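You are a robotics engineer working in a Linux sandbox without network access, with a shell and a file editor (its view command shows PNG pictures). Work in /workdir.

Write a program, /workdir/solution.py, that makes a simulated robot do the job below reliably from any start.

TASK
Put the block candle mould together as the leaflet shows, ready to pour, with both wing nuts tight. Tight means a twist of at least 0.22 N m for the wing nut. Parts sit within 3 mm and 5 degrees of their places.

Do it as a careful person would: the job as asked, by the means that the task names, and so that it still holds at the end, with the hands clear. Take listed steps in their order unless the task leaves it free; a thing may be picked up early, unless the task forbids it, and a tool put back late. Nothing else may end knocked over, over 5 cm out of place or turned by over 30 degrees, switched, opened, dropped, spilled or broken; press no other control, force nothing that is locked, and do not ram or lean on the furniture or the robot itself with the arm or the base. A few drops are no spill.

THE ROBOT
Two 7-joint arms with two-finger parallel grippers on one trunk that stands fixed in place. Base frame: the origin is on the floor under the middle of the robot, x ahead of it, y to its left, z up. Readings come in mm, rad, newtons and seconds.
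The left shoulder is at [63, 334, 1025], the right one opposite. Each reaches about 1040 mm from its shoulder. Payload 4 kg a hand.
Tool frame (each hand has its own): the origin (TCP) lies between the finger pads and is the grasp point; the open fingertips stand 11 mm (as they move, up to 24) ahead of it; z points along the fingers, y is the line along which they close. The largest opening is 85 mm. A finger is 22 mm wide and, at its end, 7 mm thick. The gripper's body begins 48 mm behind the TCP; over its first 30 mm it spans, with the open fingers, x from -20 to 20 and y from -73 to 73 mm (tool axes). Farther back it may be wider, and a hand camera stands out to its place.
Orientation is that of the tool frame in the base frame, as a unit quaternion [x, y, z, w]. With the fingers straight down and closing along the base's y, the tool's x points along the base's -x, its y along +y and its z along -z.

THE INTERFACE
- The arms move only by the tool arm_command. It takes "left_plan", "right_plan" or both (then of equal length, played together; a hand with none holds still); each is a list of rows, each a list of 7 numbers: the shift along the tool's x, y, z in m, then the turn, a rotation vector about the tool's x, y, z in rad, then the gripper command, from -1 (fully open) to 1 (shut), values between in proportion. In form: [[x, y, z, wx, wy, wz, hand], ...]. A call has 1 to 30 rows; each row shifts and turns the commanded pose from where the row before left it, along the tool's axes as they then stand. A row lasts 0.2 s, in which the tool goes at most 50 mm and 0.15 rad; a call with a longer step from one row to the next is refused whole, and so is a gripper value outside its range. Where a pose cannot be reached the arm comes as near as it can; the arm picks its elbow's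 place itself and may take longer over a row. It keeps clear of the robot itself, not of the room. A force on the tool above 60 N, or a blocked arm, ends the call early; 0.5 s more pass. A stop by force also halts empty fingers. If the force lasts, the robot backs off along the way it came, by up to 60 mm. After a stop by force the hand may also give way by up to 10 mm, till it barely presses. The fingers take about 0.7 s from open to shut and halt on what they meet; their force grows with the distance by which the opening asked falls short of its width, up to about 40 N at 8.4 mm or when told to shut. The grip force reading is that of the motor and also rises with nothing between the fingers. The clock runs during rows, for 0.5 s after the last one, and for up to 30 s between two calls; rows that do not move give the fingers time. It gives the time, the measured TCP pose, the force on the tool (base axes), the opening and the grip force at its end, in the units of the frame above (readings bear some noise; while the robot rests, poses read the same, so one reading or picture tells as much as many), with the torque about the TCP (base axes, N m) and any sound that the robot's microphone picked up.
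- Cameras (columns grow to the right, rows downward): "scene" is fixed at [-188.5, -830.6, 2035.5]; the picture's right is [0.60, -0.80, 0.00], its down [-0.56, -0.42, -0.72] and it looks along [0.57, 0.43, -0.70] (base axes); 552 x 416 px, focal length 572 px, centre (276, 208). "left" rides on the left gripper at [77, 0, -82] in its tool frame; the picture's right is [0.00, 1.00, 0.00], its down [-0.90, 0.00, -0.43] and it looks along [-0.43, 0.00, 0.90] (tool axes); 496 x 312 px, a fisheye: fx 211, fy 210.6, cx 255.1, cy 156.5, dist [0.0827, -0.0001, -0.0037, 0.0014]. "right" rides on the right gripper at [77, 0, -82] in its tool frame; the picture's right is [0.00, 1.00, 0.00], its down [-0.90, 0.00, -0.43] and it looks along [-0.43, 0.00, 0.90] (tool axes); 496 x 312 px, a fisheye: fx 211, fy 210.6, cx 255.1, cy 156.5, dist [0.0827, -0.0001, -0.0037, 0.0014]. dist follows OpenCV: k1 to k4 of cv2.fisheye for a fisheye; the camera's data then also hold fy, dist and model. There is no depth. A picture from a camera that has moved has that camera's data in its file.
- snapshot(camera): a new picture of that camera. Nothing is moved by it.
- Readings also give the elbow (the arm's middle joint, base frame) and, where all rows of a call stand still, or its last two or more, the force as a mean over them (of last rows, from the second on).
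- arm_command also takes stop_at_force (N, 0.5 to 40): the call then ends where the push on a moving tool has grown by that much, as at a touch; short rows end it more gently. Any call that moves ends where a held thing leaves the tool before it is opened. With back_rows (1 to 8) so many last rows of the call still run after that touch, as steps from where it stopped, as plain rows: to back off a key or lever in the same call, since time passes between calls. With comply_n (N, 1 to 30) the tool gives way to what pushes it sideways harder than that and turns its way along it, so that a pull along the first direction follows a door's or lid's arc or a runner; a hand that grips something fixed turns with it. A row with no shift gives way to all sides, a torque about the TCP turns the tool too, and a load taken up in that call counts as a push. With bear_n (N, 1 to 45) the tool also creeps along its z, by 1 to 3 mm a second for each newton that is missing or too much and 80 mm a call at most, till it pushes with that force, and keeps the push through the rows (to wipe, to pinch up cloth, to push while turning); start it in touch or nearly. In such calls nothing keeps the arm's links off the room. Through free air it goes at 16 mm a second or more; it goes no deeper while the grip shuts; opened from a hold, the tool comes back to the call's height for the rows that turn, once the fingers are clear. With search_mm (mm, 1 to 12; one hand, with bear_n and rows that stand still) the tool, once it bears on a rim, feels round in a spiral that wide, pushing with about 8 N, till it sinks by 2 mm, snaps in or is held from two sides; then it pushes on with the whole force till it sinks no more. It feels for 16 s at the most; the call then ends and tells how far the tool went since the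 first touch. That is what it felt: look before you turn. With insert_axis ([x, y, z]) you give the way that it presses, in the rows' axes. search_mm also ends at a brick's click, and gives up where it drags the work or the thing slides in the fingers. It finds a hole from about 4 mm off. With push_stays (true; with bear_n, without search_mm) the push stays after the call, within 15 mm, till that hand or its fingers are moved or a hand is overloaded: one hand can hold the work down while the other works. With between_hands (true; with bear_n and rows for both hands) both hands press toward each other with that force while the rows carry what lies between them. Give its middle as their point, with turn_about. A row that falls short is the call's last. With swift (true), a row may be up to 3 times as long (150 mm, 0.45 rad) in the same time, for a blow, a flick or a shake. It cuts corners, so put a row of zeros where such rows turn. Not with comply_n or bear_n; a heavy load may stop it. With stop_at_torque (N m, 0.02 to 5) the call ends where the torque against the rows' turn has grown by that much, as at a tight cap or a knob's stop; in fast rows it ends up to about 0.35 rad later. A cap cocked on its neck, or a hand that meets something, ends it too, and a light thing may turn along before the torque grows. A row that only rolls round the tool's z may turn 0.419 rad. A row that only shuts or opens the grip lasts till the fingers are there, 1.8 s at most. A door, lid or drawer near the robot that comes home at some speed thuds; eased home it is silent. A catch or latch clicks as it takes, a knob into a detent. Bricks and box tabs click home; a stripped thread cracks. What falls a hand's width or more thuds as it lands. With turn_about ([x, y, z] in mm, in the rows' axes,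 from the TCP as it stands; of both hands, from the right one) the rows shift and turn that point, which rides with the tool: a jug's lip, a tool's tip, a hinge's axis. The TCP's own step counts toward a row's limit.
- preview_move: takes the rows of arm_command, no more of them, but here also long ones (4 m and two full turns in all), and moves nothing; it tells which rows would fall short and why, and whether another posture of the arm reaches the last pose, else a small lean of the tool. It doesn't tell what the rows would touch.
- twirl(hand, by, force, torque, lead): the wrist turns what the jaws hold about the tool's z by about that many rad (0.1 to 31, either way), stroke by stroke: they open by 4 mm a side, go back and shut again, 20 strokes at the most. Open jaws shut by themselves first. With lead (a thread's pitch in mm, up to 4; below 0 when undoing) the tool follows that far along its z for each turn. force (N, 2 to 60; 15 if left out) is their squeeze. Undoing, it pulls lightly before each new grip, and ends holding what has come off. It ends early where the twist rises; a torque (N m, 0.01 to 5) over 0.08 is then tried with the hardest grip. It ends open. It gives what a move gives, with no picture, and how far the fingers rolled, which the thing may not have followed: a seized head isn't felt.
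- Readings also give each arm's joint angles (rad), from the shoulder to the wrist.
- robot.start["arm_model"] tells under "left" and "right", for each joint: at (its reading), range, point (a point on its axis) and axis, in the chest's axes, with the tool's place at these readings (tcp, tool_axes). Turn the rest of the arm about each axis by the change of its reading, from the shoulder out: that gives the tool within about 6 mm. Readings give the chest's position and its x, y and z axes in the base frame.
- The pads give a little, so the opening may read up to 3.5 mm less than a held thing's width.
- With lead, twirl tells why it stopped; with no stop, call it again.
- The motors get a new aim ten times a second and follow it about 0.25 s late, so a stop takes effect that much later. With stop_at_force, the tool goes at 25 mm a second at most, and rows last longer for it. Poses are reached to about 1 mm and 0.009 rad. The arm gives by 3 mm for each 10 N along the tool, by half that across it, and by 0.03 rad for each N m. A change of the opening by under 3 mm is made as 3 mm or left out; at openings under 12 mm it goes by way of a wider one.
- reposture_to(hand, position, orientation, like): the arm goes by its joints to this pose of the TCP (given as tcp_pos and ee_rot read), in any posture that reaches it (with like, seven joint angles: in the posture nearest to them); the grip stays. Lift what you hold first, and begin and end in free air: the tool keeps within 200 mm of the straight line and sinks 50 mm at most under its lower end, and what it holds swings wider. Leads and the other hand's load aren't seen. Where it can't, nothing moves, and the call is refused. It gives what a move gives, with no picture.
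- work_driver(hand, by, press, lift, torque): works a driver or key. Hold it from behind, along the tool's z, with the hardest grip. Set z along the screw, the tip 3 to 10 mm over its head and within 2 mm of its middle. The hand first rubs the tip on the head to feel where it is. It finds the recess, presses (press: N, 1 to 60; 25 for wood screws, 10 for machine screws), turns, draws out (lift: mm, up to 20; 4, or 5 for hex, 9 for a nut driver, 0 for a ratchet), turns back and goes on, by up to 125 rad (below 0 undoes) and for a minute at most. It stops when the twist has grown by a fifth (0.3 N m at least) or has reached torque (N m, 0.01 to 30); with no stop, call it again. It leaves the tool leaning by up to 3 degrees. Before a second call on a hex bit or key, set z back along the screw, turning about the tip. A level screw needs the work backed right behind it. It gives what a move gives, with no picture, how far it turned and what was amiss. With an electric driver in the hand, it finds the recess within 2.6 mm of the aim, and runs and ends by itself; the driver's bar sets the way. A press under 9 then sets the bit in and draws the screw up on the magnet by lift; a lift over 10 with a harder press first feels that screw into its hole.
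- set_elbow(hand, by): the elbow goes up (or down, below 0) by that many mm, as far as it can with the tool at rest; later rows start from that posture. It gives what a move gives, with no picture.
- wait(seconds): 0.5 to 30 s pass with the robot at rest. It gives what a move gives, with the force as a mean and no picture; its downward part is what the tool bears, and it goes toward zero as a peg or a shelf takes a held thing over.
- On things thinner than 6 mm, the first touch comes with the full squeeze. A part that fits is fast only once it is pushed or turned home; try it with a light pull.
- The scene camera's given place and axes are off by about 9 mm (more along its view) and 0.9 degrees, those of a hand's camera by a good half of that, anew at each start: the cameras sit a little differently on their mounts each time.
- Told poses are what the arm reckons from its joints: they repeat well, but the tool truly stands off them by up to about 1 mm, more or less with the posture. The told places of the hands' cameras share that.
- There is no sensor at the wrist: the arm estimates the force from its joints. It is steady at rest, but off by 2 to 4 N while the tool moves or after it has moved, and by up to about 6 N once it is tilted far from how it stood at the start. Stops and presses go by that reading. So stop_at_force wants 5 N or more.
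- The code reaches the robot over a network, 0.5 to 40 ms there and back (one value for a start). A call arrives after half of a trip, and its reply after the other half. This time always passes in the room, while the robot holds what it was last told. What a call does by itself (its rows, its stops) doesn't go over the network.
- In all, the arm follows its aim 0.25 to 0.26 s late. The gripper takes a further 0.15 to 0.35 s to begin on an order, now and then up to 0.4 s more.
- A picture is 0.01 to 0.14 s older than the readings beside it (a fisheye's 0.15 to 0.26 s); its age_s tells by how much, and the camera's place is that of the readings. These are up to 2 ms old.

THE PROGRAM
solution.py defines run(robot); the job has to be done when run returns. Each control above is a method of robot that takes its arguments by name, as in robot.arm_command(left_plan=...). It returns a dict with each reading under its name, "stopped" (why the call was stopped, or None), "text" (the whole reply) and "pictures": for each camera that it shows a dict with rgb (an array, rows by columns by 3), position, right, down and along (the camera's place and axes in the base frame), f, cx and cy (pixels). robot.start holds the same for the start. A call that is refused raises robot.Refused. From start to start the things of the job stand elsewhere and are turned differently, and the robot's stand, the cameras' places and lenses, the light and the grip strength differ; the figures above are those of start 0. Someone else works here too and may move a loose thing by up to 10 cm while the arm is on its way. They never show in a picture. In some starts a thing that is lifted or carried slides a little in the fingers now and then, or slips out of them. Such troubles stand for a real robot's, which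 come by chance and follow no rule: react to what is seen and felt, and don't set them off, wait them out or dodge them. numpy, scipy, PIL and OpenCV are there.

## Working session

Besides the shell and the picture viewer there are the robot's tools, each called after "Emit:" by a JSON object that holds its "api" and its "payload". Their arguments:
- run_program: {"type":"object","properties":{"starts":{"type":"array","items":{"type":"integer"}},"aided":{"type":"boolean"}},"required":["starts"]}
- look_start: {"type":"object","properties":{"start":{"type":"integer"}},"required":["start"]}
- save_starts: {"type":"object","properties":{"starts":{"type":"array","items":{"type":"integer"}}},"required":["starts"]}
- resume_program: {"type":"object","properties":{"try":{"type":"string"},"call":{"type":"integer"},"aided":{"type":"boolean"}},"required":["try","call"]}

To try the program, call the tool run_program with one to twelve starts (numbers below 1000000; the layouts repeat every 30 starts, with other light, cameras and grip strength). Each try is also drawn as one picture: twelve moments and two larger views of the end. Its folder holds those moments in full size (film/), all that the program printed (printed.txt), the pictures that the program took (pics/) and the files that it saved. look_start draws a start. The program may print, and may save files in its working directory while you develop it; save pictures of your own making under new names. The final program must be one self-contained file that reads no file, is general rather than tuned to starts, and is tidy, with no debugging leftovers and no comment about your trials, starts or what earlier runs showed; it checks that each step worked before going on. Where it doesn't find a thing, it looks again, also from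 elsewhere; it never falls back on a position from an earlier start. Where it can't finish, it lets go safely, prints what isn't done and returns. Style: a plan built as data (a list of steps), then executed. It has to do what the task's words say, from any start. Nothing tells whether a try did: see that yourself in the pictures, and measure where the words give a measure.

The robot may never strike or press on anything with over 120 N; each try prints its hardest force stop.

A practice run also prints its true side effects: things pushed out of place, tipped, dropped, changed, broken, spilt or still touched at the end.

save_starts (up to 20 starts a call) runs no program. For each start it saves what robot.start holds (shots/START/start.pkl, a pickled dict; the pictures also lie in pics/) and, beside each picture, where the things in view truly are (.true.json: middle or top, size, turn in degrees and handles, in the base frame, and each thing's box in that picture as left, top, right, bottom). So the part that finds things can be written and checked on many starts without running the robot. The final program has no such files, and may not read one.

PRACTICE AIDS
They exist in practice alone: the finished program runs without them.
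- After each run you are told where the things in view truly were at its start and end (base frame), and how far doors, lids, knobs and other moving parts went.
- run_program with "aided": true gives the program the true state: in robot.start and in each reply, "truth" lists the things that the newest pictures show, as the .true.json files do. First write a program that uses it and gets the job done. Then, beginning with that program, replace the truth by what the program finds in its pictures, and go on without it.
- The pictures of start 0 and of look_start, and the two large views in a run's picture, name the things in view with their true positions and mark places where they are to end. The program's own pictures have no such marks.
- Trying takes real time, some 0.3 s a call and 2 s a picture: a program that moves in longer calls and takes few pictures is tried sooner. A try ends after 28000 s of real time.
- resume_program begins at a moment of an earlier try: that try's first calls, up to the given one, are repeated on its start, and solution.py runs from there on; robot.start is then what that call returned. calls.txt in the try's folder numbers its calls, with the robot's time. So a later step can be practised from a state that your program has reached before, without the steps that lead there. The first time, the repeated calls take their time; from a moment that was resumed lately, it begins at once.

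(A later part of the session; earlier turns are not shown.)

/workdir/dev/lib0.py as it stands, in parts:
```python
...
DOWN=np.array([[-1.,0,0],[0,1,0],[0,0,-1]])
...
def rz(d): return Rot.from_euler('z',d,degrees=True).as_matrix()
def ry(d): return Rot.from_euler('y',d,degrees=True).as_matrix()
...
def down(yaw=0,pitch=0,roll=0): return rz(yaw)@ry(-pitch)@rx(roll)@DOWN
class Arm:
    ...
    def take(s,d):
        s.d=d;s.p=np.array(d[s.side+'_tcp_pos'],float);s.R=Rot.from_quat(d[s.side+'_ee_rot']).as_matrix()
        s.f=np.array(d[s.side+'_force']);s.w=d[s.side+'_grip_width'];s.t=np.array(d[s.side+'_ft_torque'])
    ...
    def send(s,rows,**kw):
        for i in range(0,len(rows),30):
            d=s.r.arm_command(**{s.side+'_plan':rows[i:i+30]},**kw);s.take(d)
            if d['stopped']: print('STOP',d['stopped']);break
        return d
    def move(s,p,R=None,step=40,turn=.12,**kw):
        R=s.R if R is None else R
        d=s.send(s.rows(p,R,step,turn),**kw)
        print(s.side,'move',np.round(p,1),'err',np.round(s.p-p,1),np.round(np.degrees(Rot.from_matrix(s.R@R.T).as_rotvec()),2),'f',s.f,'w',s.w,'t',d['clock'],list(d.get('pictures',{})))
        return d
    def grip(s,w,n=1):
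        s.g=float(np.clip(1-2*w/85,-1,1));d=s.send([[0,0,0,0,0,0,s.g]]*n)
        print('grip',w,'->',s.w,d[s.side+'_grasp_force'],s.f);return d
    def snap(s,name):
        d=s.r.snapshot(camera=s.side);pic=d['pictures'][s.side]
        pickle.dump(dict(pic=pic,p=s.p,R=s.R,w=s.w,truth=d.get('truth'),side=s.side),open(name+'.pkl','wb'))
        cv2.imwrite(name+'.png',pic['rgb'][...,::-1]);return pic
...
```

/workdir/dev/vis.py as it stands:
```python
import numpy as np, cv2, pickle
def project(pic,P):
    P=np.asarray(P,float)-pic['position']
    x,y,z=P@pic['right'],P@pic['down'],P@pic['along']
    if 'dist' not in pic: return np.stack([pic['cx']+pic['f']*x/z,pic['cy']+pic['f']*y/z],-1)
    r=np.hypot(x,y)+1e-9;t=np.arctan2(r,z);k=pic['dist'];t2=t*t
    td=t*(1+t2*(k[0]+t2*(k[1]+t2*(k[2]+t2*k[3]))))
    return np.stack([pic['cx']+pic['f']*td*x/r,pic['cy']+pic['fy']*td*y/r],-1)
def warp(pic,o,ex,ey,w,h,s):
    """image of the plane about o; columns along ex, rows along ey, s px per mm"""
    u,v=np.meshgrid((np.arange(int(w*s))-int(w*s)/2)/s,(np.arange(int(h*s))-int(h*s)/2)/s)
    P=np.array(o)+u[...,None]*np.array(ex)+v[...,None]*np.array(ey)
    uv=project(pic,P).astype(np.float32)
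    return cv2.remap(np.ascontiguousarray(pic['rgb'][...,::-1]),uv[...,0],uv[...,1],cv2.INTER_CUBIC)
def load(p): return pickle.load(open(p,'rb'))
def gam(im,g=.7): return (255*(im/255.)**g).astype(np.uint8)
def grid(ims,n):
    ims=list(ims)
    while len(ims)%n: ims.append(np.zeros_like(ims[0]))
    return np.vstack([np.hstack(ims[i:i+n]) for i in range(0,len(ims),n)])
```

View /workdir/view/a.png

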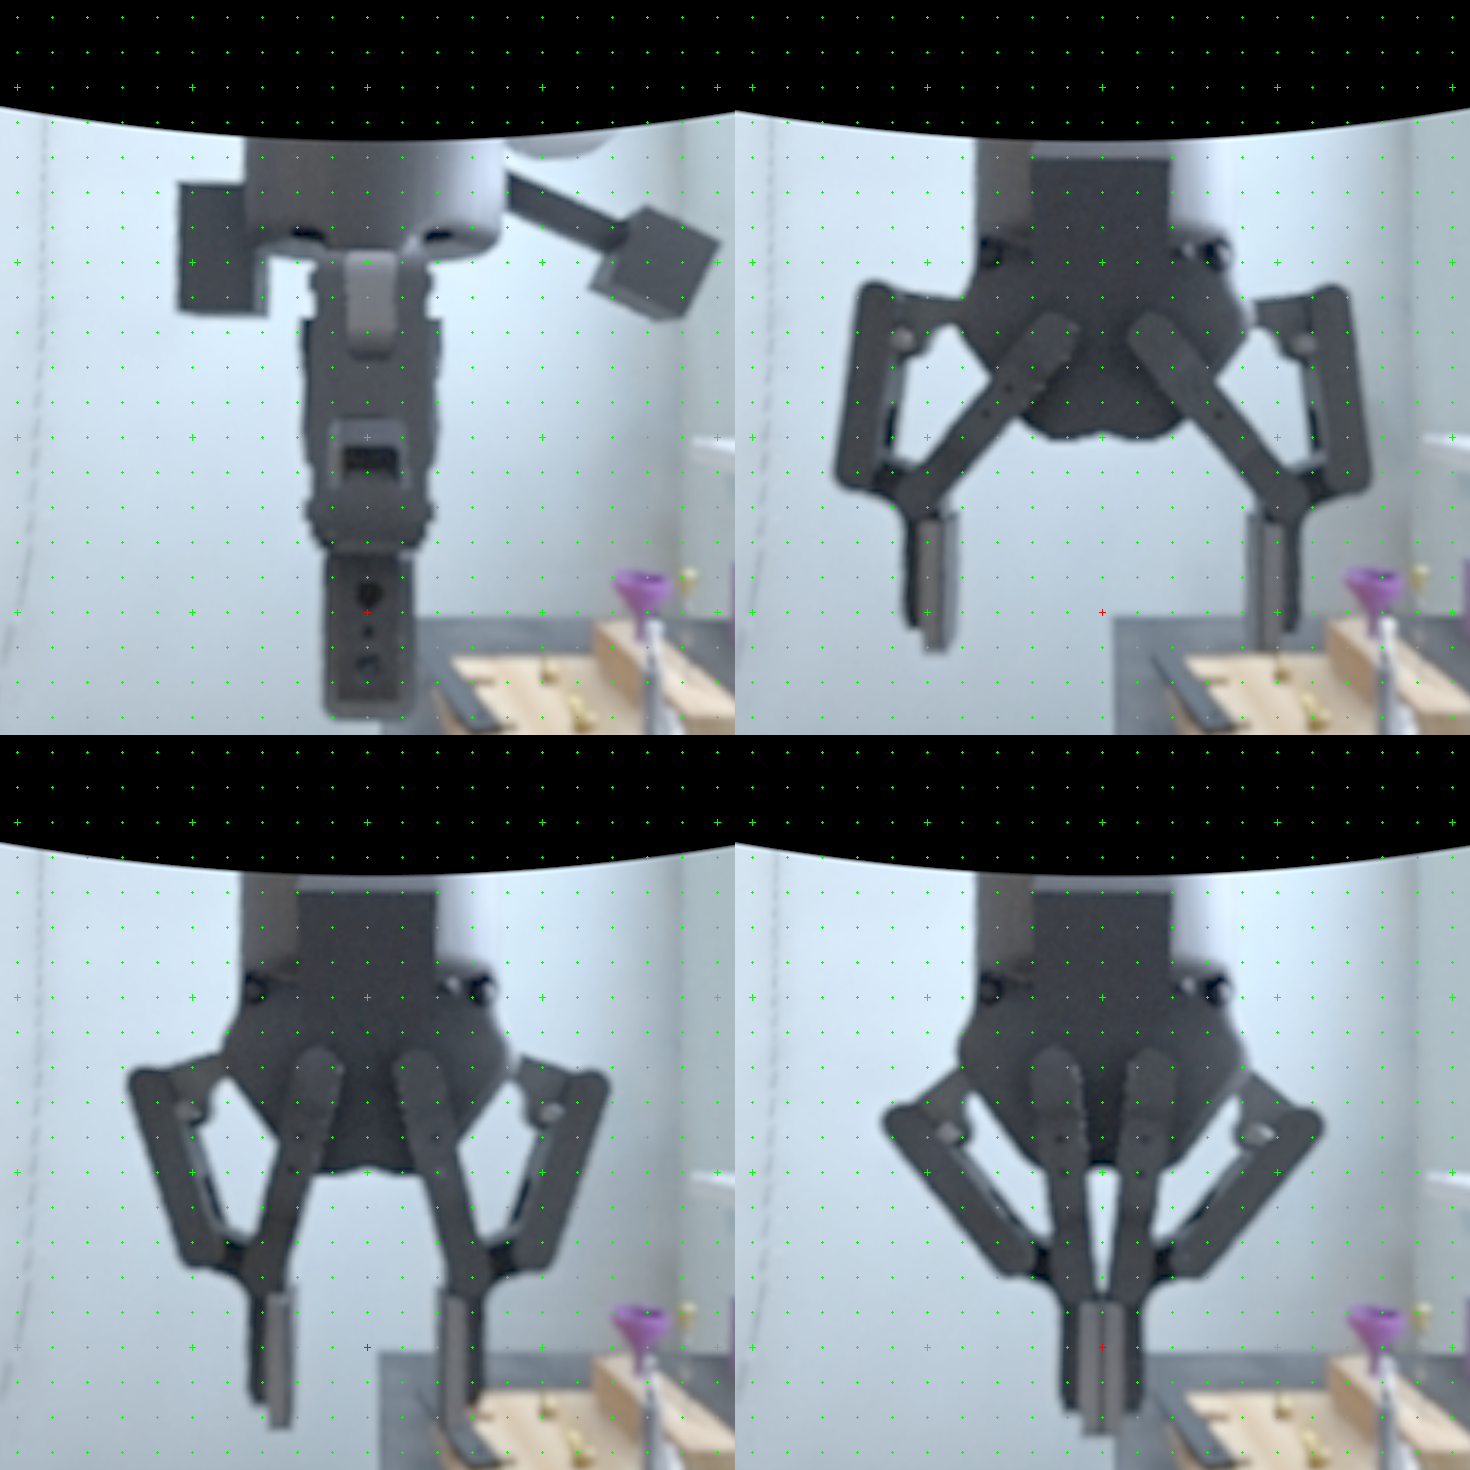

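```bash
cd /workdir
cat >> dev/lib0.py <<'E'
def Tm(p=(0,0,0),R=np.eye(3)):
    M=np.eye(4);M[:3,:3]=R;M[:3,3]=p;return M
def tip(w): return 11+np.sqrt(57.5**2-(w/2-5.7)**2)-44
def rep(a,p,R,like):
    d=a.r.reposture_to(hand=a.side,position=[float(v) for v in p],orientation=Rot.from_matrix(R).as_quat().tolist(),like=like);a.take(d)
def go(a,M,dz=0,**kw): return a.move(M[:3,3]+[0,0,dz],M[:3,:3],**kw)
def front(p): return rz(270)@ry(p)@DOWN
def shot(a,n): a.r.wait(seconds=.5);a.snap(n)
def show(d,names):
    for t in d.get('truth') or []:
        if any(n in t['name'] for n in names): print('   TRUE',t['name'],t['centre'],t['yaw'],t['tilt'],t['foot_top_z'])
E
cat > dev/e4.py <<'E'
def run(robot):
    L=Arm(robot,'left');A=Arm(robot,'right')
    L.move([400,450,1200],down())
    rep(A,[450,-330,1150],down(180),[0,.5,0,1,0,1.6,0])
    A.move([560,-200,1080],rz(196)@ry(40)@DOWN)
    def st(tag): print(tag,A.p,np.round(np.degrees(Rot.from_matrix(A.R@R0.T).as_rotvec()),2),A.f,A.t)
    R0=A.R
    for i in range(3): A.take(robot.wait(seconds=.5));st('wait')
    for i in range(3): A.send([[0,0,0,0,0,0,-1]]);st('zero')
    for s in [.2]*4+[-.2]*4+[.5]*3+[-.5]*3+[2,-2,2,-2,20,-20]:
        A.send([[*(A.R.T@[s/1000,0,0]),0,0,0,-1],[0,0,0,0,0,0,-1]]);st(f'x{s}')
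    for s in [.3]*3+[-.3]*3+[3,-3]:
        A.send([[*(A.R.T@[0,s/1000,0]),0,0,0,-1],[0,0,0,0,0,0,-1]]);st(f'y{s}')
    for i in range(8):
        A.send([[*(A.R.T@[0,0,-.002]),0,0,0,-1],[0,0,0,0,0,0,-1]]);st(f'z')
    A.send([[*(A.R.T@[0,0,-.002]),0,0,0,-1]]*10,stop_at_force=6);st(f'zz')
    print(A.d['text'])
E
cat dev/lib0.py dev/e4.py > solution.py
```

```text
(no output)
```

Emit:
{"api": "run_program", "payload": {"starts": [4], "aided": true}}

```text
start 4: the program ran to its end; ended at 55 s after 46 calls; force stops 0; side effects: none; picture: runs/007_start4/film.png
truly, at the start (base frame, mm): mould base middle [617.0, -214.0, 967.0], turned -74.0 degrees; mould seal middle [665.0, -46.0, 906.0], turned -88.0 degrees; mould half middle [683.0, 57.0, 945.0], turned -67.0 degrees; mould half middle [569.0, 157.0, 945.0], turned 102.0 degrees; wide clamp band middle [571.0, -14.0, 907.0], turned -107.0 degrees; narrow clamp band middle [558.0, 77.0, 907.0], turned -73.0 degrees; mould bridge middle [577.0, -455.0, 921.0], turned -91.0 degrees; wick pin middle [717.0, -407.0, 968.0], turned -91.0 degrees; filling funnel middle [717.0, -497.0, 963.0], turned -91.0 degrees; wing nut middle [643.0, -411.0, 918.0], turned -99.0 degrees; wing nut middle [641.0, -501.0, 918.0], turned -83.0 degrees; leaflet middle [826.0, 54.0, 1033.0], turned -90.0 degrees
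truly, at the end (base frame, mm): mould base middle [617.0, -214.0, 967.0], turned -74.0 degrees; mould seal middle [665.0, -46.0, 906.0], turned -88.0 degrees; mould half middle [683.0, 57.0, 945.0], turned -67.0 degrees; mould half middle [569.0, 157.0, 945.0], turned 102.0 degrees; wide clamp band middle [571.0, -14.0, 907.0], turned -107.0 degrees; narrow clamp band middle [558.0, 77.0, 907.0], turned -73.0 degrees; mould bridge middle [577.0, -455.0, 921.0], turned -91.0 degrees; wick pin middle [717.0, -407.0, 968.0], turned -91.0 degrees; filling funnel middle [717.0, -497.0, 963.0], turned -91.0 degrees; wing nut middle [643.0, -411.0, 918.0], turned -99.0 degrees; wing nut middle [641.0, -501.0, 918.0], turned -83.0 degrees; top black chest drawer middle [649.0, -190.0, 765.0], slid to 0.0 (shut 0.0, open 353.0); fittings rack middle [647.0, -456.0, 922.0], turned -91.0 degrees; leaflet middle [826.0, 54.0, 1033.0], turned -90.0 degrees
truly, parts that move: top black chest drawer slides from 0 (shut) to 353 (open) mm: 0 at the start, 0 to 0 on the way, 0 at the end
 -200.8 1079.9] [ 0.07 -0.03  0.16] [ 0.4 -0.4  0.8] [ 0.05 -0.09  0.16]
x2 [ 563.1 -201.1 1079.7] [0.05 0.12 0.15] [ 0.7 -0.6  0.5] [ 0.1  -0.09  0.2 ]
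x-2 [ 561.6 -200.8 1079.8] [ 0.07 -0.03  0.16] [ 0.8 -0.5  0. ] [ 0.13 -0.14  0.1 ]
x20 [ 581.2 -200.5 1079.9] [0.05 0.12 0.15] [ 1.5 -0.6  0. ] [0.01 0.   0.1 ]
x-20 [ 561.2 -201.  1079.7] [ 0.07 -0.03  0.16] [ 0.9 -1.3  0.5] [0.25 0.05 0.16]
y0.3 [ 561.4 -201.1 1079.7] [0.05 0.12 0.15] [ 1.  -1.3  0.2] [0.24 0.07 0.17]
y0.3 [ 561.5 -199.8 1080.1] [0. 0. 0.] [ 0.8 -1.7  0.3] [0.28 0.01 0.17]
y0.3 [ 561.5 -199.9 1080.1] [0.05 0.12 0.15] [ 1.2 -1.8  0.1] [0.29 0.05 0.22]
y-0.3 [ 561.5 -199.9 1080.1] [0.05 0.12 0.15] [ 1.  -1.6  0.2] [0.28 0.05 0.16]
y-0.3 [ 561.5 -199.9 1080.1] [0.05 0.12 0.15] [ 1.1 -1.7  0.3] [0.28 0.05 0.18]
y-0.3 [ 561.2 -201.2 1080.1] [0.05 0.12 0.15] [ 1.1 -1.8 -0.2] [0.25 0.11 0.23]
y3 [ 561.2 -197.7 1079.8] [0.05 0.12 0.15] [ 0.8 -1.3  0.9] [0.15 0.01 0.07]
y-3 [ 561.  -200.6 1080.2] [ 0.11 -0.02  0.05] [ 0.8 -0.7  1. ] [ 0.04  0.07 -0.03]
z [ 561.2 -200.6 1078. ] [0.05 0.12 0.15] [ 1.  -0.7  1. ] [0.07 0.08 0.03]
z [ 561.3 -200.6 1075.5] [0.05 0.12 0.15] [ 0.7 -1.3  1.1] [0.09 0.1  0.15]
z [ 561.1 -200.5 1073.4] [0.05 0.12 0.15] [ 1.  -1.5  0.8] [0.17 0.06 0.21]
z [ 561.  -200.6 1071.3] [0.05 0.12 0.15] [ 0.5 -1.5  0.6] [0.16 0.03 0.08]
z [ 561.  -200.8 1070. ] [0.05 0.12 0.15] [ 0.6 -1.4  0.3] [ 0.13 -0.02  0.12]
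z [ 560.9 -200.7 1067.9] [0.05 0.12 0.15] [ 0.3 -1.2  0.4] [ 0.13 -0.07  0.04]
z [ 561.2 -200.7 1066. ] [0.05 0.12 0.15] [ 0.5 -1.1  0.3] [ 0.18 -0.08  0.07]
z [ 561.  -200.5 1063.8] [0.05 0.12 0.15] [-0.1 -0.8  0.7] [ 0.14 -0.13  0.1 ]
zz [ 560.5 -200.7 1043.4] [0.05 0.12 0.15] [ 0.9 -0.2 -0.3] [ 0.2  -0.08 -0.03]
clock: 54.9
left_tcp_pos: [399.7, 449.3, 1200.1]
left_ee_rot: [0.001, 1.0, 0.0, 0.0]
left_force: [-0.2, -1.4, -0.1]
left_ft_torque: [0.17, -0.03, -0.02]
left_grip_width: 85.1
left_grasp_force: 0.0
left_joint angles: [-1.234, 0.393, -1.45, 1.203, 0.408, 1.864, 3.061]
left_elbow: [101.2, 479.9, 1416.0]
right_tcp_pos: [560.5, -200.7, 1043.4]
right_ee_rot: [0.931, 0.127, 0.34, -0.046]
right_force: [0.9, -0.2, -0.3]
right_ft_torque: [0.2, -0.08, -0.03]
right_grip_width: 85.1
right_grasp_force: 0.1
right_joint angles: [0.056, 0.122, -0.202, 1.995, 0.033, 0.325, -0.005]
right_elbow: [110.8, -333.0, 1443.1]
right joints allow a turn about the tool's z of: [4.189, -4.189]
chest position: [0.0, 0.1, 1024.7]
chest axes: [[1.0, 0.0, 0.0], [0.0, 1.0, 0.0], [0.0, 0.0, 1.0]]
```

```bash
cd /workdir; cat $(ls -d runs/* | tail -1)/printed.txt | head -48
```

```text
left move [ 400  450 1200] err [-0.4 -0.9  0.2] [0. 0. 0.] f [-0.1 -0.8 -1. ] w 85.1 t 4.3 []
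right move [ 560 -200 1080] err [ 0.9 -0.1  0.6] [-0.06 -0.24 -0.63] f [ 0.5 -0.5  0.6] w 85.1 t 14.3 []
wait [ 560.7 -200.3 1080.6] [ 0.07 -0.03  0.16] [ 0.5 -0.5  0.7] [-0.01 -0.05  0.15]
wait [ 560.8 -200.3 1080.5] [0.05 0.12 0.15] [ 0.3 -0.6  0.5] [ 0.   -0.07  0.16]
wait [ 560.8 -200.3 1080.5] [0.05 0.12 0.15] [ 0.4 -0.7  0.6] [ 0.01 -0.05  0.17]
zero [ 560.8 -200.3 1080.5] [0.05 0.12 0.15] [ 0.5 -0.7  0.6] [ 0.03 -0.06  0.17]
zero [ 560.8 -200.3 1080.5] [0.05 0.12 0.15] [ 0.3 -0.6  0.4] [-0.01 -0.09  0.15]
zero [ 560.8 -200.3 1080.5] [0.05 0.12 0.15] [ 0.5 -0.6  0.5] [ 0.   -0.06  0.16]
x0.2 [ 560.8 -200.3 1080.5] [0.05 0.12 0.15] [ 0.5 -0.6  0.3] [ 0.   -0.07  0.16]
x0.2 [ 561.7 -201.2 1080.3] [0.05 0.12 0.15] [ 0.3 -0.2  0.7] [-0.07 -0.01  0.12]
x0.2 [ 561.6 -201.2 1080.3] [0.05 0.12 0.15] [ 0.3 -0.4  0.7] [-0.03 -0.03  0.13]
x0.2 [ 561.6 -201.2 1080.3] [0.05 0.12 0.15] [ 0.4 -0.4  0.8] [-0.07 -0.02  0.13]
x-0.2 [ 561.6 -201.2 1080.3] [0.05 0.12 0.15] [ 0.5 -0.3  0.9] [-0.06  0.02  0.11]
x-0.2 [ 561.6 -201.2 1080.3] [0.05 0.12 0.15] [ 0.6 -0.2  0.8] [-0.08  0.02  0.11]
x-0.2 [ 561.6 -201.2 1080.3] [0.05 0.12 0.15] [ 0.4 -0.4  0.9] [-0.06  0.02  0.13]
x-0.2 [ 561.6 -201.2 1080.3] [0.05 0.12 0.15] [ 0.4 -0.4  0.6] [-0.06 -0.04  0.13]
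x0.5 [ 561.6 -201.2 1080.3] [0.05 0.12 0.15] [ 0.4 -0.4  0.7] [-0.05  0.    0.13]
x0.5 [ 562.3 -200.5 1080.4] [0.05 0.12 0.15] [ 0.7 -0.3  0.6] [-0.06 -0.06  0.13]
x0.5 [ 562.2 -200.6 1080.5] [0.05 0.12 0.15] [ 0.4 -0.3  0.8] [-0.07 -0.06  0.1 ]
x-0.5 [ 562.2 -200.6 1080.5] [0.05 0.12 0.15] [ 0.5 -0.4  0.5] [-0.03 -0.07  0.1 ]
x-0.5 [ 562.2 -200.6 1080.5] [0.05 0.12 0.15] [ 0.6 -0.4  0.7] [-0.04 -0.04  0.12]
x-0.5 [ 561.4 -201.3 1080.5] [ 0.07 -0.03  0.16] [ 1.  -0.3  1. ] [0.   0.02 0.1 ]
x2 [ 563.2 -201.5 1079.9] [0.05 0.12 0.15] [ 0.3 -0.5  0.8] [ 0.01 -0.09  0.18]
x-2 [ 561.7 -200.8 1079.9] [ 0.07 -0.03  0.16] [ 0.4 -0.4  0.8] [ 0.05 -0.09  0.16]
x2 [ 563.1 -201.1 1079.7] [0.05 0.12 0.15] [ 0.7 -0.6  0.5] [ 0.1  -0.09  0.2 ]
x-2 [ 561.6 -200.8 1079.8] [ 0.07 -0.03  0.16] [ 0.8 -0.5  0. ] [ 0.13 -0.14  0.1 ]
x20 [ 581.2 -200.5 1079.9] [0.05 0.12 0.15] [ 1.5 -0.6  0. ] [0.01 0.   0.1 ]
x-20 [ 561.2 -201.  1079.7] [ 0.07 -0.03  0.16] [ 0.9 -1.3  0.5] [0.25 0.05 0.16]
y0.3 [ 561.4 -201.1 1079.7] [0.05 0.12 0.15] [ 1.  -1.3  0.2] [0.24 0.07 0.17]
y0.3 [ 561.5 -199.8 1080.1] [0. 0. 0.] [ 0.8 -1.7  0.3] [0.28 0.01 0.17]
y0.3 [ 561.5 -199.9 1080.1] [0.05 0.12 0.15] [ 1.2 -1.8  0.1] [0.29 0.05 0.22]
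y-0.3 [ 561.5 -199.9 1080.1] [0.05 0.12 0.15] [ 1.  -1.6  0.2] [0.28 0.05 0.16]
y-0.3 [ 561.5 -199.9 1080.1] [0.05 0.12 0.15] [ 1.1 -1.7  0.3] [0.28 0.05 0.18]
y-0.3 [ 561.2 -201.2 1080.1] [0.05 0.12 0.15] [ 1.1 -1.8 -0.2] [0.25 0.11 0.23]
y3 [ 561.2 -197.7 1079.8] [0.05 0.12 0.15] [ 0.8 -1.3  0.9] [0.15 0.01 0.07]
y-3 [ 561.  -200.6 1080.2] [ 0.11 -0.02  0.05] [ 0.8 -0.7  1. ] [ 0.04  0.07 -0.03]
z [ 561.2 -200.6 1078. ] [0.05 0.12 0.15] [ 1.  -0.7  1. ] [0.07 0.08 0.03]
z [ 561.3 -200.6 1075.5] [0.05 0.12 0.15] [ 0.7 -1.3  1.1] [0.09 0.1  0.15]
z [ 561.1 -200.5 1073.4] [0.05 0.12 0.15] [ 1.  -1.5  0.8] [0.17 0.06 0.21]
z [ 561.  -200.6 1071.3] [0.05 0.12 0.15] [ 0.5 -1.5  0.6] [0.16 0.03 0.08]
z [ 561.  -200.8 1070. ] [0.05 0.12 0.15] [ 0.6 -1.4  0.3] [ 0.13 -0.02  0.12]
z [ 560.9 -200.7 1067.9] [0.05 0.12 0.15] [ 0.3 -1.2  0.4] [ 0.13 -0.07  0.04]
z [ 561.2 -200.7 1066. ] [0.05 0.12 0.15] [ 0.5 -1.1  0.3] [ 0.18 -0.08  0.07]
z [ 561.  -200.5 1063.8] [0.05 0.12 0.15] [-0.1 -0.8  0.7] [ 0.14 -0.13  0.1 ]
zz [ 560.5 -200.7 1043.4] [0.05 0.12 0.15] [ 0.9 -0.2 -0.3] [ 0.2  -0.08 -0.03]
clock: 54.9
left_tcp_pos: [399.7, 449.3, 1200.1]
left_ee_rot: [0.001, 1.0, 0.0, 0.0]
```

```bash
cd /workdir
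cat >> dev/lib0.py <<'E'
def fine(a,M,dz=0,tol=.35):
    go(a,M,dz)
    for i in range(6):
        e=M[:3,3]+[0,0,dz]-a.p;r=Rot.from_matrix(a.R.T@M[:3,:3]).as_rotvec()
        if np.linalg.norm(e[:2])<tol and np.linalg.norm(r)<.005: break
        a.send([[*(a.R.T@e/1000*.7),*(r*.7),a.g],[0,0,0,0,0,0,a.g]])
    print('  fine',i,np.round(e,2))
def lower(a,dist,f=6,step=2,**kw):
    n=int(np.ceil(dist/step));p0=a.p
    d=a.send([[*(a.R.T@[0,0,-dist/n/1000]),0,0,0,a.g]]*n,stop_at_force=f,**kw)
    print('  lower',dist,'went',np.round(a.p-p0,1),'f',a.f,a.t);return d
def pose(x,y,z,yaw): return Tm((x,y,z),rz(yaw))
def ring_grasp(w,p,y0,z0=1.5):
    R=front(p);return Tm(np.array([0,y0,z0])-R@[-11,0,tip(w)],R)
BASE=pose(617.6,-214.2,900,-74.3)
def pick(A,M,w,op,sq,name,up=1090):
    A.g=1-2*op/85
    A.move([*A.p[:2],max(A.p[2],up)]);A.move([*M[:2,3],up],M[:3,:3]);fine(A,M,35);shot(A,name+'_pre');go(A,M,0,step=10);A.grip(sq);go(A,M,30,step=10);shot(A,name+'_held');A.move([*A.p[:2],up])
E
cat > dev/e5.py <<'E'
def run(robot):
    L=Arm(robot,'left');A=Arm(robot,'right')
    L.move([400,450,1200],down())
    rep(A,[450,-330,1150],down(180),[0,.5,0,1,0,1.6,0])
    G=ring_grasp(64,40,-8)
    pick(A,pose(665.3,-45.6,900,-87.7)@G,64,76,58,'seal')
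    M=BASE@Tm((0,0,16))@G
    A.move([*M[:2,3],1090],M[:3,:3]);fine(A,M,22);shot(A,'seal_over');print(A.d['right_joint angles'])
    lower(A,24);shot(A,'seal_down');A.grip(72);go(A,M,40);shot(A,'seal_done');show(A.d,['seal','base'])
    for k,(x,y,yaw,s) in enumerate([(677.7,71.1,-66.7,1),(571.8,143.6,102.4-180,-1)]):
        R=front(30);G=Tm(np.array([s*21.6,0,90-17])-R@[-11,0,tip(3)],R)
        pick(A,pose(x,y,900,yaw)@G,3,16,0,f'half{k}',1140)
        M=BASE@Tm((0,0,20))@G
        A.move([*M[:2,3],1140],M[:3,:3]);go(A,M,40);fine(A,M,16);shot(A,f'half{k}_over');print(A.d['right_joint angles'])
        lower(A,18);shot(A,f'half{k}_down');A.grip(14);go(A,M,40);shot(A,f'half{k}_done');show(robot.snapshot(camera='right'),['half','seal','base'])
E
cat dev/lib0.py dev/e5.py > solution.py
cat > dev/show.py <<'E'
import sys,glob;sys.path.insert(0,'/workdir/dev')
from vis import *
run=sorted(glob.glob('/workdir/runs/*'))[-1]
def crop(n,f=2):
    im=cv2.imread(f'{run}/{n}.png')
    im=gam(cv2.resize(im[40:290,125:385],None,fx=f,fy=f,interpolation=cv2.INTER_CUBIC),.75)
    cv2.putText(im,n,(5,20),0,.7,(0,255,0),2);return im
cv2.imwrite('/workdir/view/a.png',grid([crop(n) for n in sys.argv[1:]],3))
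E
```

```text
(no output)
```

Emit:
{"api": "run_program", "payload": {"starts": [4], "aided": true}}

```text
start 4: the program ran to its end; ended at 101 s after 90 calls; force stops 0; side effects: none; picture: runs/008_start4/film.png
truly, at the start (base frame, mm): mould base middle [617.0, -214.0, 967.0], turned -74.0 degrees; mould seal middle [665.0, -46.0, 906.0], turned -88.0 degrees; mould half middle [683.0, 57.0, 945.0], turned -67.0 degrees; mould half middle [569.0, 157.0, 945.0], turned 102.0 degrees; wide clamp band middle [571.0, -14.0, 907.0], turned -107.0 degrees; narrow clamp band middle [558.0, 77.0, 907.0], turned -73.0 degrees; mould bridge middle [577.0, -455.0, 921.0], turned -91.0 degrees; wick pin middle [717.0, -407.0, 968.0], turned -91.0 degrees; filling funnel middle [717.0, -497.0, 963.0], turned -91.0 degrees; wing nut middle [643.0, -411.0, 918.0], turned -99.0 degrees; wing nut middle [641.0, -501.0, 918.0], turned -83.0 degrees; leaflet middle [826.0, 54.0, 1033.0], turned -90.0 degrees
truly, at the end (base frame, mm): mould base middle [617.0, -214.0, 967.0], turned -74.0 degrees; mould seal middle [617.0, -213.0, 922.0], turned -74.0 degrees; mould half middle [621.0, -228.0, 965.0], turned -74.0 degrees; mould half middle [613.0, -200.0, 965.0], turned 106.0 degrees; wide clamp band middle [571.0, -14.0, 907.0], turned -107.0 degrees; narrow clamp band middle [558.0, 77.0, 907.0], turned -73.0 degrees; mould bridge middle [577.0, -455.0, 921.0], turned -91.0 degrees; wick pin middle [717.0, -407.0, 968.0], turned -91.0 degrees; filling funnel middle [717.0, -497.0, 963.0], turned -91.0 degrees; wing nut middle [643.0, -411.0, 918.0], turned -99.0 degrees; wing nut middle [641.0, -501.0, 918.0], turned -83.0 degrees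; top black chest drawer middle [649.0, -190.0, 765.0], slid to 0.0 (shut 0.0, open 353.0); fittings rack middle [647.0, -456.0, 922.0], turned -91.0 degrees; leaflet middle [826.0, 54.0, 1033.0], turned -90.0 degrees
truly, parts that move: top black chest drawer slides from 0 (shut) to 353 (open) mm: 0 at the start, 0 to 0 on the way, 0 at the end; second black chest drawer slides from 0 (shut) to 353 (open) mm: 0 at the start, 0 to 0 on the way, 0 at the end
 59.8 []
  fine 5 [-1.1  -0.01 -1.52]
[-0.298, 0.36, -0.578, 1.656, 0.255, 0.658, -0.084]
STOP stopped in row 5 (right hand): the force on the tool changed by as much as was asked; the commanded pose now lies on the row's line, as far along as the tool got
  lower 18 went [-0.4  0.2 -9.5] f [ 3.5  0.3 -0.4] [ 0.05 -0.21  0.01]
grip 14 -> 14.0 0.0 [ 1.4 -0.1  0. ]
right move [ 620.9 -235.7 1059.6] err [-1.9  0.3 -0.8] [-0.64  0.91 -0.01] f [ 0.2 -0.9 -0.1] w 14.0 t 71.2 []
   TRUE mould base [617.0, -214.0, 967.0] -74.0 0 [900.0, 1033.0]
   TRUE mould seal [617.0, -213.0, 922.0] -75.0 1 [916.0, 929.0]
   TRUE mould half [621.0, -228.0, 965.0] -75.0 1 [920.0, 1010.0]
   TRUE mould half [569.0, 157.0, 945.0] 102.0 0 [900.0, 990.0]
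right move [ 619.  -235.4 1140. ] err [ 0.  -0.2  0.3] [0. 0. 0.] f [ 0.2 -0.5 -0.2] w 16.8 t 73.4 []
right move [ 564.6  164.1 1140. ] err [ 0.6 -1.3  0. ] [ 0.15  0.04 -0.11] f [-1.7 -0.7 -0.3] w 16.8 t 77.0 []
right move [ 564.6  164.1 1034.6] err [-0.3 -0.   0.4] [ 0.15  0.04 -0.11] f [ 0.2 -1.  -0.4] w 16.8 t 78.3 []
  fine 0 [ 0.28  0.03 -0.42]
right move [564.6 164.1 999.6] err [ 0.6 -0.5  7.4] [-0.04 -0.82  0.05] f [ 0.  -2.6  9.9] w 17.1 t 80.7 []
grip 0 -> 2.8 33.0 [ 0.  -0.9  9. ]
right move [ 564.6  164.1 1029.6] err [ 0.6 -1.4 -7.7] [-0.36  0.6   0.23] f [ 1.4 -0.2 -1.7] w 2.8 t 83.6 []
right move [ 565.2  162.7 1140. ] err [0.7 0.8 0.1] [-0.08 -0.01 -0.14] f [ 0.1 -1.2 -1. ] w 2.8 t 85.9 []
right move [ 609.2 -194.1 1140. ] err [-1.1 -1.4 -0.7] [ 0.04  0.31 -0.45] f [ 0.9  0.7 -1.3] w 2.8 t 88.5 []
right move [ 609.2 -194.1 1059.6] err [-0.3  1.2  0.3] [0.   0.05 0.25] f [ 0.2 -0.1 -0.7] w 2.8 t 89.6 []
right move [ 609.2 -194.1 1035.6] err [0.5 0.  0.2] [ 0.02 -0.09  0.26] f [2.9 0.4 0. ] w 2.8 t 90.3 []
  fine 4 [-0.09 -0.32 -0.42]
[-0.166, 0.346, -0.539, 1.667, 0.312, 0.665, -0.225]
STOP stopped in row 8 (right hand): the force on the tool changed by as much as was asked; the commanded pose now lies on the row's line, as far along as the tool got
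  lower 18 went [-0.6  0.1 -8.5] f [3.2 0.4 0.6] [0.07 0.08 0.06]
grip 14 -> 14.0 0.0 [ 2.  -0.4 -0.4]
right move [ 609.2 -194.1 1059.6] err [-0.2  0.1  0.4] [-0.21 -0.2  -0.18] f [ 0.7 -0.4 -0.7] w 14.0 t 100.1 []
   TRUE mould base [617.0, -214.0, 967.0] -74.0 0 [900.0, 1033.0]
   TRUE mould seal [617.0, -213.0, 922.0] -74.0 0 [916.0, 928.0]
   TRUE mould half [621.0, -228.0, 965.0] -74.0 0 [920.0, 1010.0]
   TRUE mould half [613.0, -200.0, 965.0] 106.0 0 [920.0, 1010.0]
```

```bash
cd /workdir; grep -v " move " $(ls -d runs/* | tail -1)/printed.txt | cut -c1-170; python3 dev/show.py seal_held seal_over seal_done half0_held half0_over half0_done half1_held half1_over half1_done
```

```text
  fine 1 [-0.32  0.05 -1.04]
grip 58 -> 57.7 1.3 [0.4 0.  2.6]
  fine 5 [-0.01 -0.54  0.06]
[-0.061, 0.358, -0.286, 2.019, 0.393, 0.087, -0.276]
STOP stopped in row 9 (right hand): the force on the tool changed by as much as was asked; the commanded pose now lies on the row's line, as far along as the tool got
  lower 24 went [ -0.6  -0.9 -13.5] f [0.4 0.2 0.7] [0.21 0.19 0.16]
grip 72 -> 72.0 0.1 [ 1.3 -0.4 -0.3]
   TRUE mould base [617.0, -214.0, 967.0] -74.0 0 [900.0, 1033.0]
   TRUE mould seal [617.0, -215.0, 936.0] -74.0 1 [929.0, 943.0]
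  fine 1 [0.21 0.21 0.08]
grip 0 -> 2.8 32.9 [-0.8  0.2  8.3]
  fine 5 [-1.1  -0.01 -1.52]
[-0.298, 0.36, -0.578, 1.656, 0.255, 0.658, -0.084]
STOP stopped in row 5 (right hand): the force on the tool changed by as much as was asked; the commanded pose now lies on the row's line, as far along as the tool got
  lower 18 went [-0.4  0.2 -9.5] f [ 3.5  0.3 -0.4] [ 0.05 -0.21  0.01]
grip 14 -> 14.0 0.0 [ 1.4 -0.1  0. ]
   TRUE mould base [617.0, -214.0, 967.0] -74.0 0 [900.0, 1033.0]
   TRUE mould seal [617.0, -213.0, 922.0] -75.0 1 [916.0, 929.0]
   TRUE mould half [621.0, -228.0, 965.0] -75.0 1 [920.0, 1010.0]
   TRUE mould half [569.0, 157.0, 945.0] 102.0 0 [900.0, 990.0]
  fine 0 [ 0.28  0.03 -0.42]
grip 0 -> 2.8 33.0 [ 0.  -0.9  9. ]
  fine 4 [-0.09 -0.32 -0.42]
[-0.166, 0.346, -0.539, 1.667, 0.312, 0.665, -0.225]
STOP stopped in row 8 (right hand): the force on the tool changed by as much as was asked; the commanded pose now lies on the row's line, as far along as the tool got
  lower 18 went [-0.6  0.1 -8.5] f [3.2 0.4 0.6] [0.07 0.08 0.06]
grip 14 -> 14.0 0.0 [ 2.  -0.4 -0.4]
   TRUE mould base [617.0, -214.0, 967.0] -74.0 0 [900.0, 1033.0]
   TRUE mould seal [617.0, -213.0, 922.0] -74.0 0 [916.0, 928.0]
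   TRUE mould half [621.0, -228.0, 965.0] -74.0 0 [920.0, 1010.0]
   TRUE mould half [613.0, -200.0, 965.0] 106.0 0 [920.0, 1010.0]
```

View /workdir/view/a.png

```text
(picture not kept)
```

```bash
cd /workdir
cat >> dev/lib0.py <<'E'
def probe(a,n,step=1.,fmax=20):
    out=[];f0=a.f[2]
    for i in range(n):
        a.send([[*(a.R.T@[0,0,-step/1000]),0,0,0,a.g]]+[[0,0,0,0,0,0,a.g]]*2)
        out.append(f'{a.p[2]-900:.1f}:{a.f[2]-f0:.1f}')
        if a.f[2]-f0>fmax: break
    print('  probe',' '.join(out),'f',a.f, [l for l in a.d['text'].split('\n') if 'sound' in l or 'hear' in l])
def tr(robot,names): show(robot.snapshot(camera='right'),names)
def side(p): return rz(0)@ry(p)@DOWN
E
cat > dev/e6.py <<'E'
def run(robot):
    L=Arm(robot,'left');A=Arm(robot,'right')
    L.move([400,450,1200],down())
    rep(A,[450,-330,1150],down(180),[0,.5,0,1,0,1.6,0])
    G=ring_grasp(64,40,-4)
    pick(A,pose(665.3,-45.6,900,-87.7)@G,64,76,61,'seal')
    M=BASE@Tm((0,0,16))@G
    A.move([*M[:2,3],1090],M[:3,:3]);fine(A,M,19);shot(A,'seal_over')
    probe(A,10,1,5);shot(A,'seal_down');tr(robot,['seal']);A.grip(72);go(A,M,35);shot(A,'seal_done');tr(robot,['seal'])
    A.grip(55);P=BASE@Tm((0,0,28))@ring_grasp(55,40,0,0);fine(A,P,17);print('seated at',P[2,3]-900);probe(A,24,1,20);go(A,P,30);tr(robot,['seal'])
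    for k,(x,y,yaw,s) in enumerate([(677.7,71.1,-66.7,1),(571.8,143.6,102.4-180,-1)]):
        R=side(25 if s>0 else 20);G=Tm(np.array([s*12,0,90-9])-R@[0,0,tip(36)-8],R)
        pick(A,pose(x,y,900,yaw)@G,36,50,20,f'half{k}',1140)
        M=BASE@Tm((0,0,20))@G
        A.move([*M[:2,3],1140],M[:3,:3]);go(A,M,40);fine(A,M,15);shot(A,f'half{k}_over');print(A.d['right_joint angles'])
        print('seated at',M[2,3]-900);probe(A,12,1.5,10);shot(A,f'half{k}_down');A.grip(46);go(A,M,40);shot(A,f'half{k}_done');tr(robot,['half','seal','base'])
    for n,(x,y,yaw),w,z in [('wide',(571.3,-14.3,-107.4),61.6,48),('narrow',(557.8,77.6,-72.6),55.6,82)]:
        G=ring_grasp(w,40,-6)
        pick(A,pose(x,y,900,yaw)@G,w,w+12,w-10,n,1100)
        M=BASE@Tm((0,0,z))@G
        A.move([*M[:2,3],1100],M[:3,:3]);fine(A,M,114-z);shot(A,n+'_over');print(A.d['right_joint angles'])
        lower(A,114-z-36 if z<60 else 3);print('seated at',M[2,3]-900);probe(A,22,2,20);shot(A,n+'_down');A.grip(w+8);go(A,M,125-z);shot(A,n+'_done');tr(robot,['band','half','base'])
    R=side(0);G=Tm(np.array([0,0,1.5-0+tip(24)]),R)
    pick(A,pose(577.5,-455,916,-90.8)@G,24,40,10,'bridge',1100)
    M=BASE@Tm((0,0,110))@G
    A.move([*M[:2,3],1100],M[:3,:3]);fine(A,M,26);shot(A,'bridge_over');print('seated at',M[2,3]-900);probe(A,22,1.5,15);shot(A,'bridge_down');A.grip(34);go(A,M,50);shot(A,'bridge_done');tr(robot,['bridge','base'])
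E
cat dev/lib0.py dev/e6.py > solution.py
```

```text
(no output)
```

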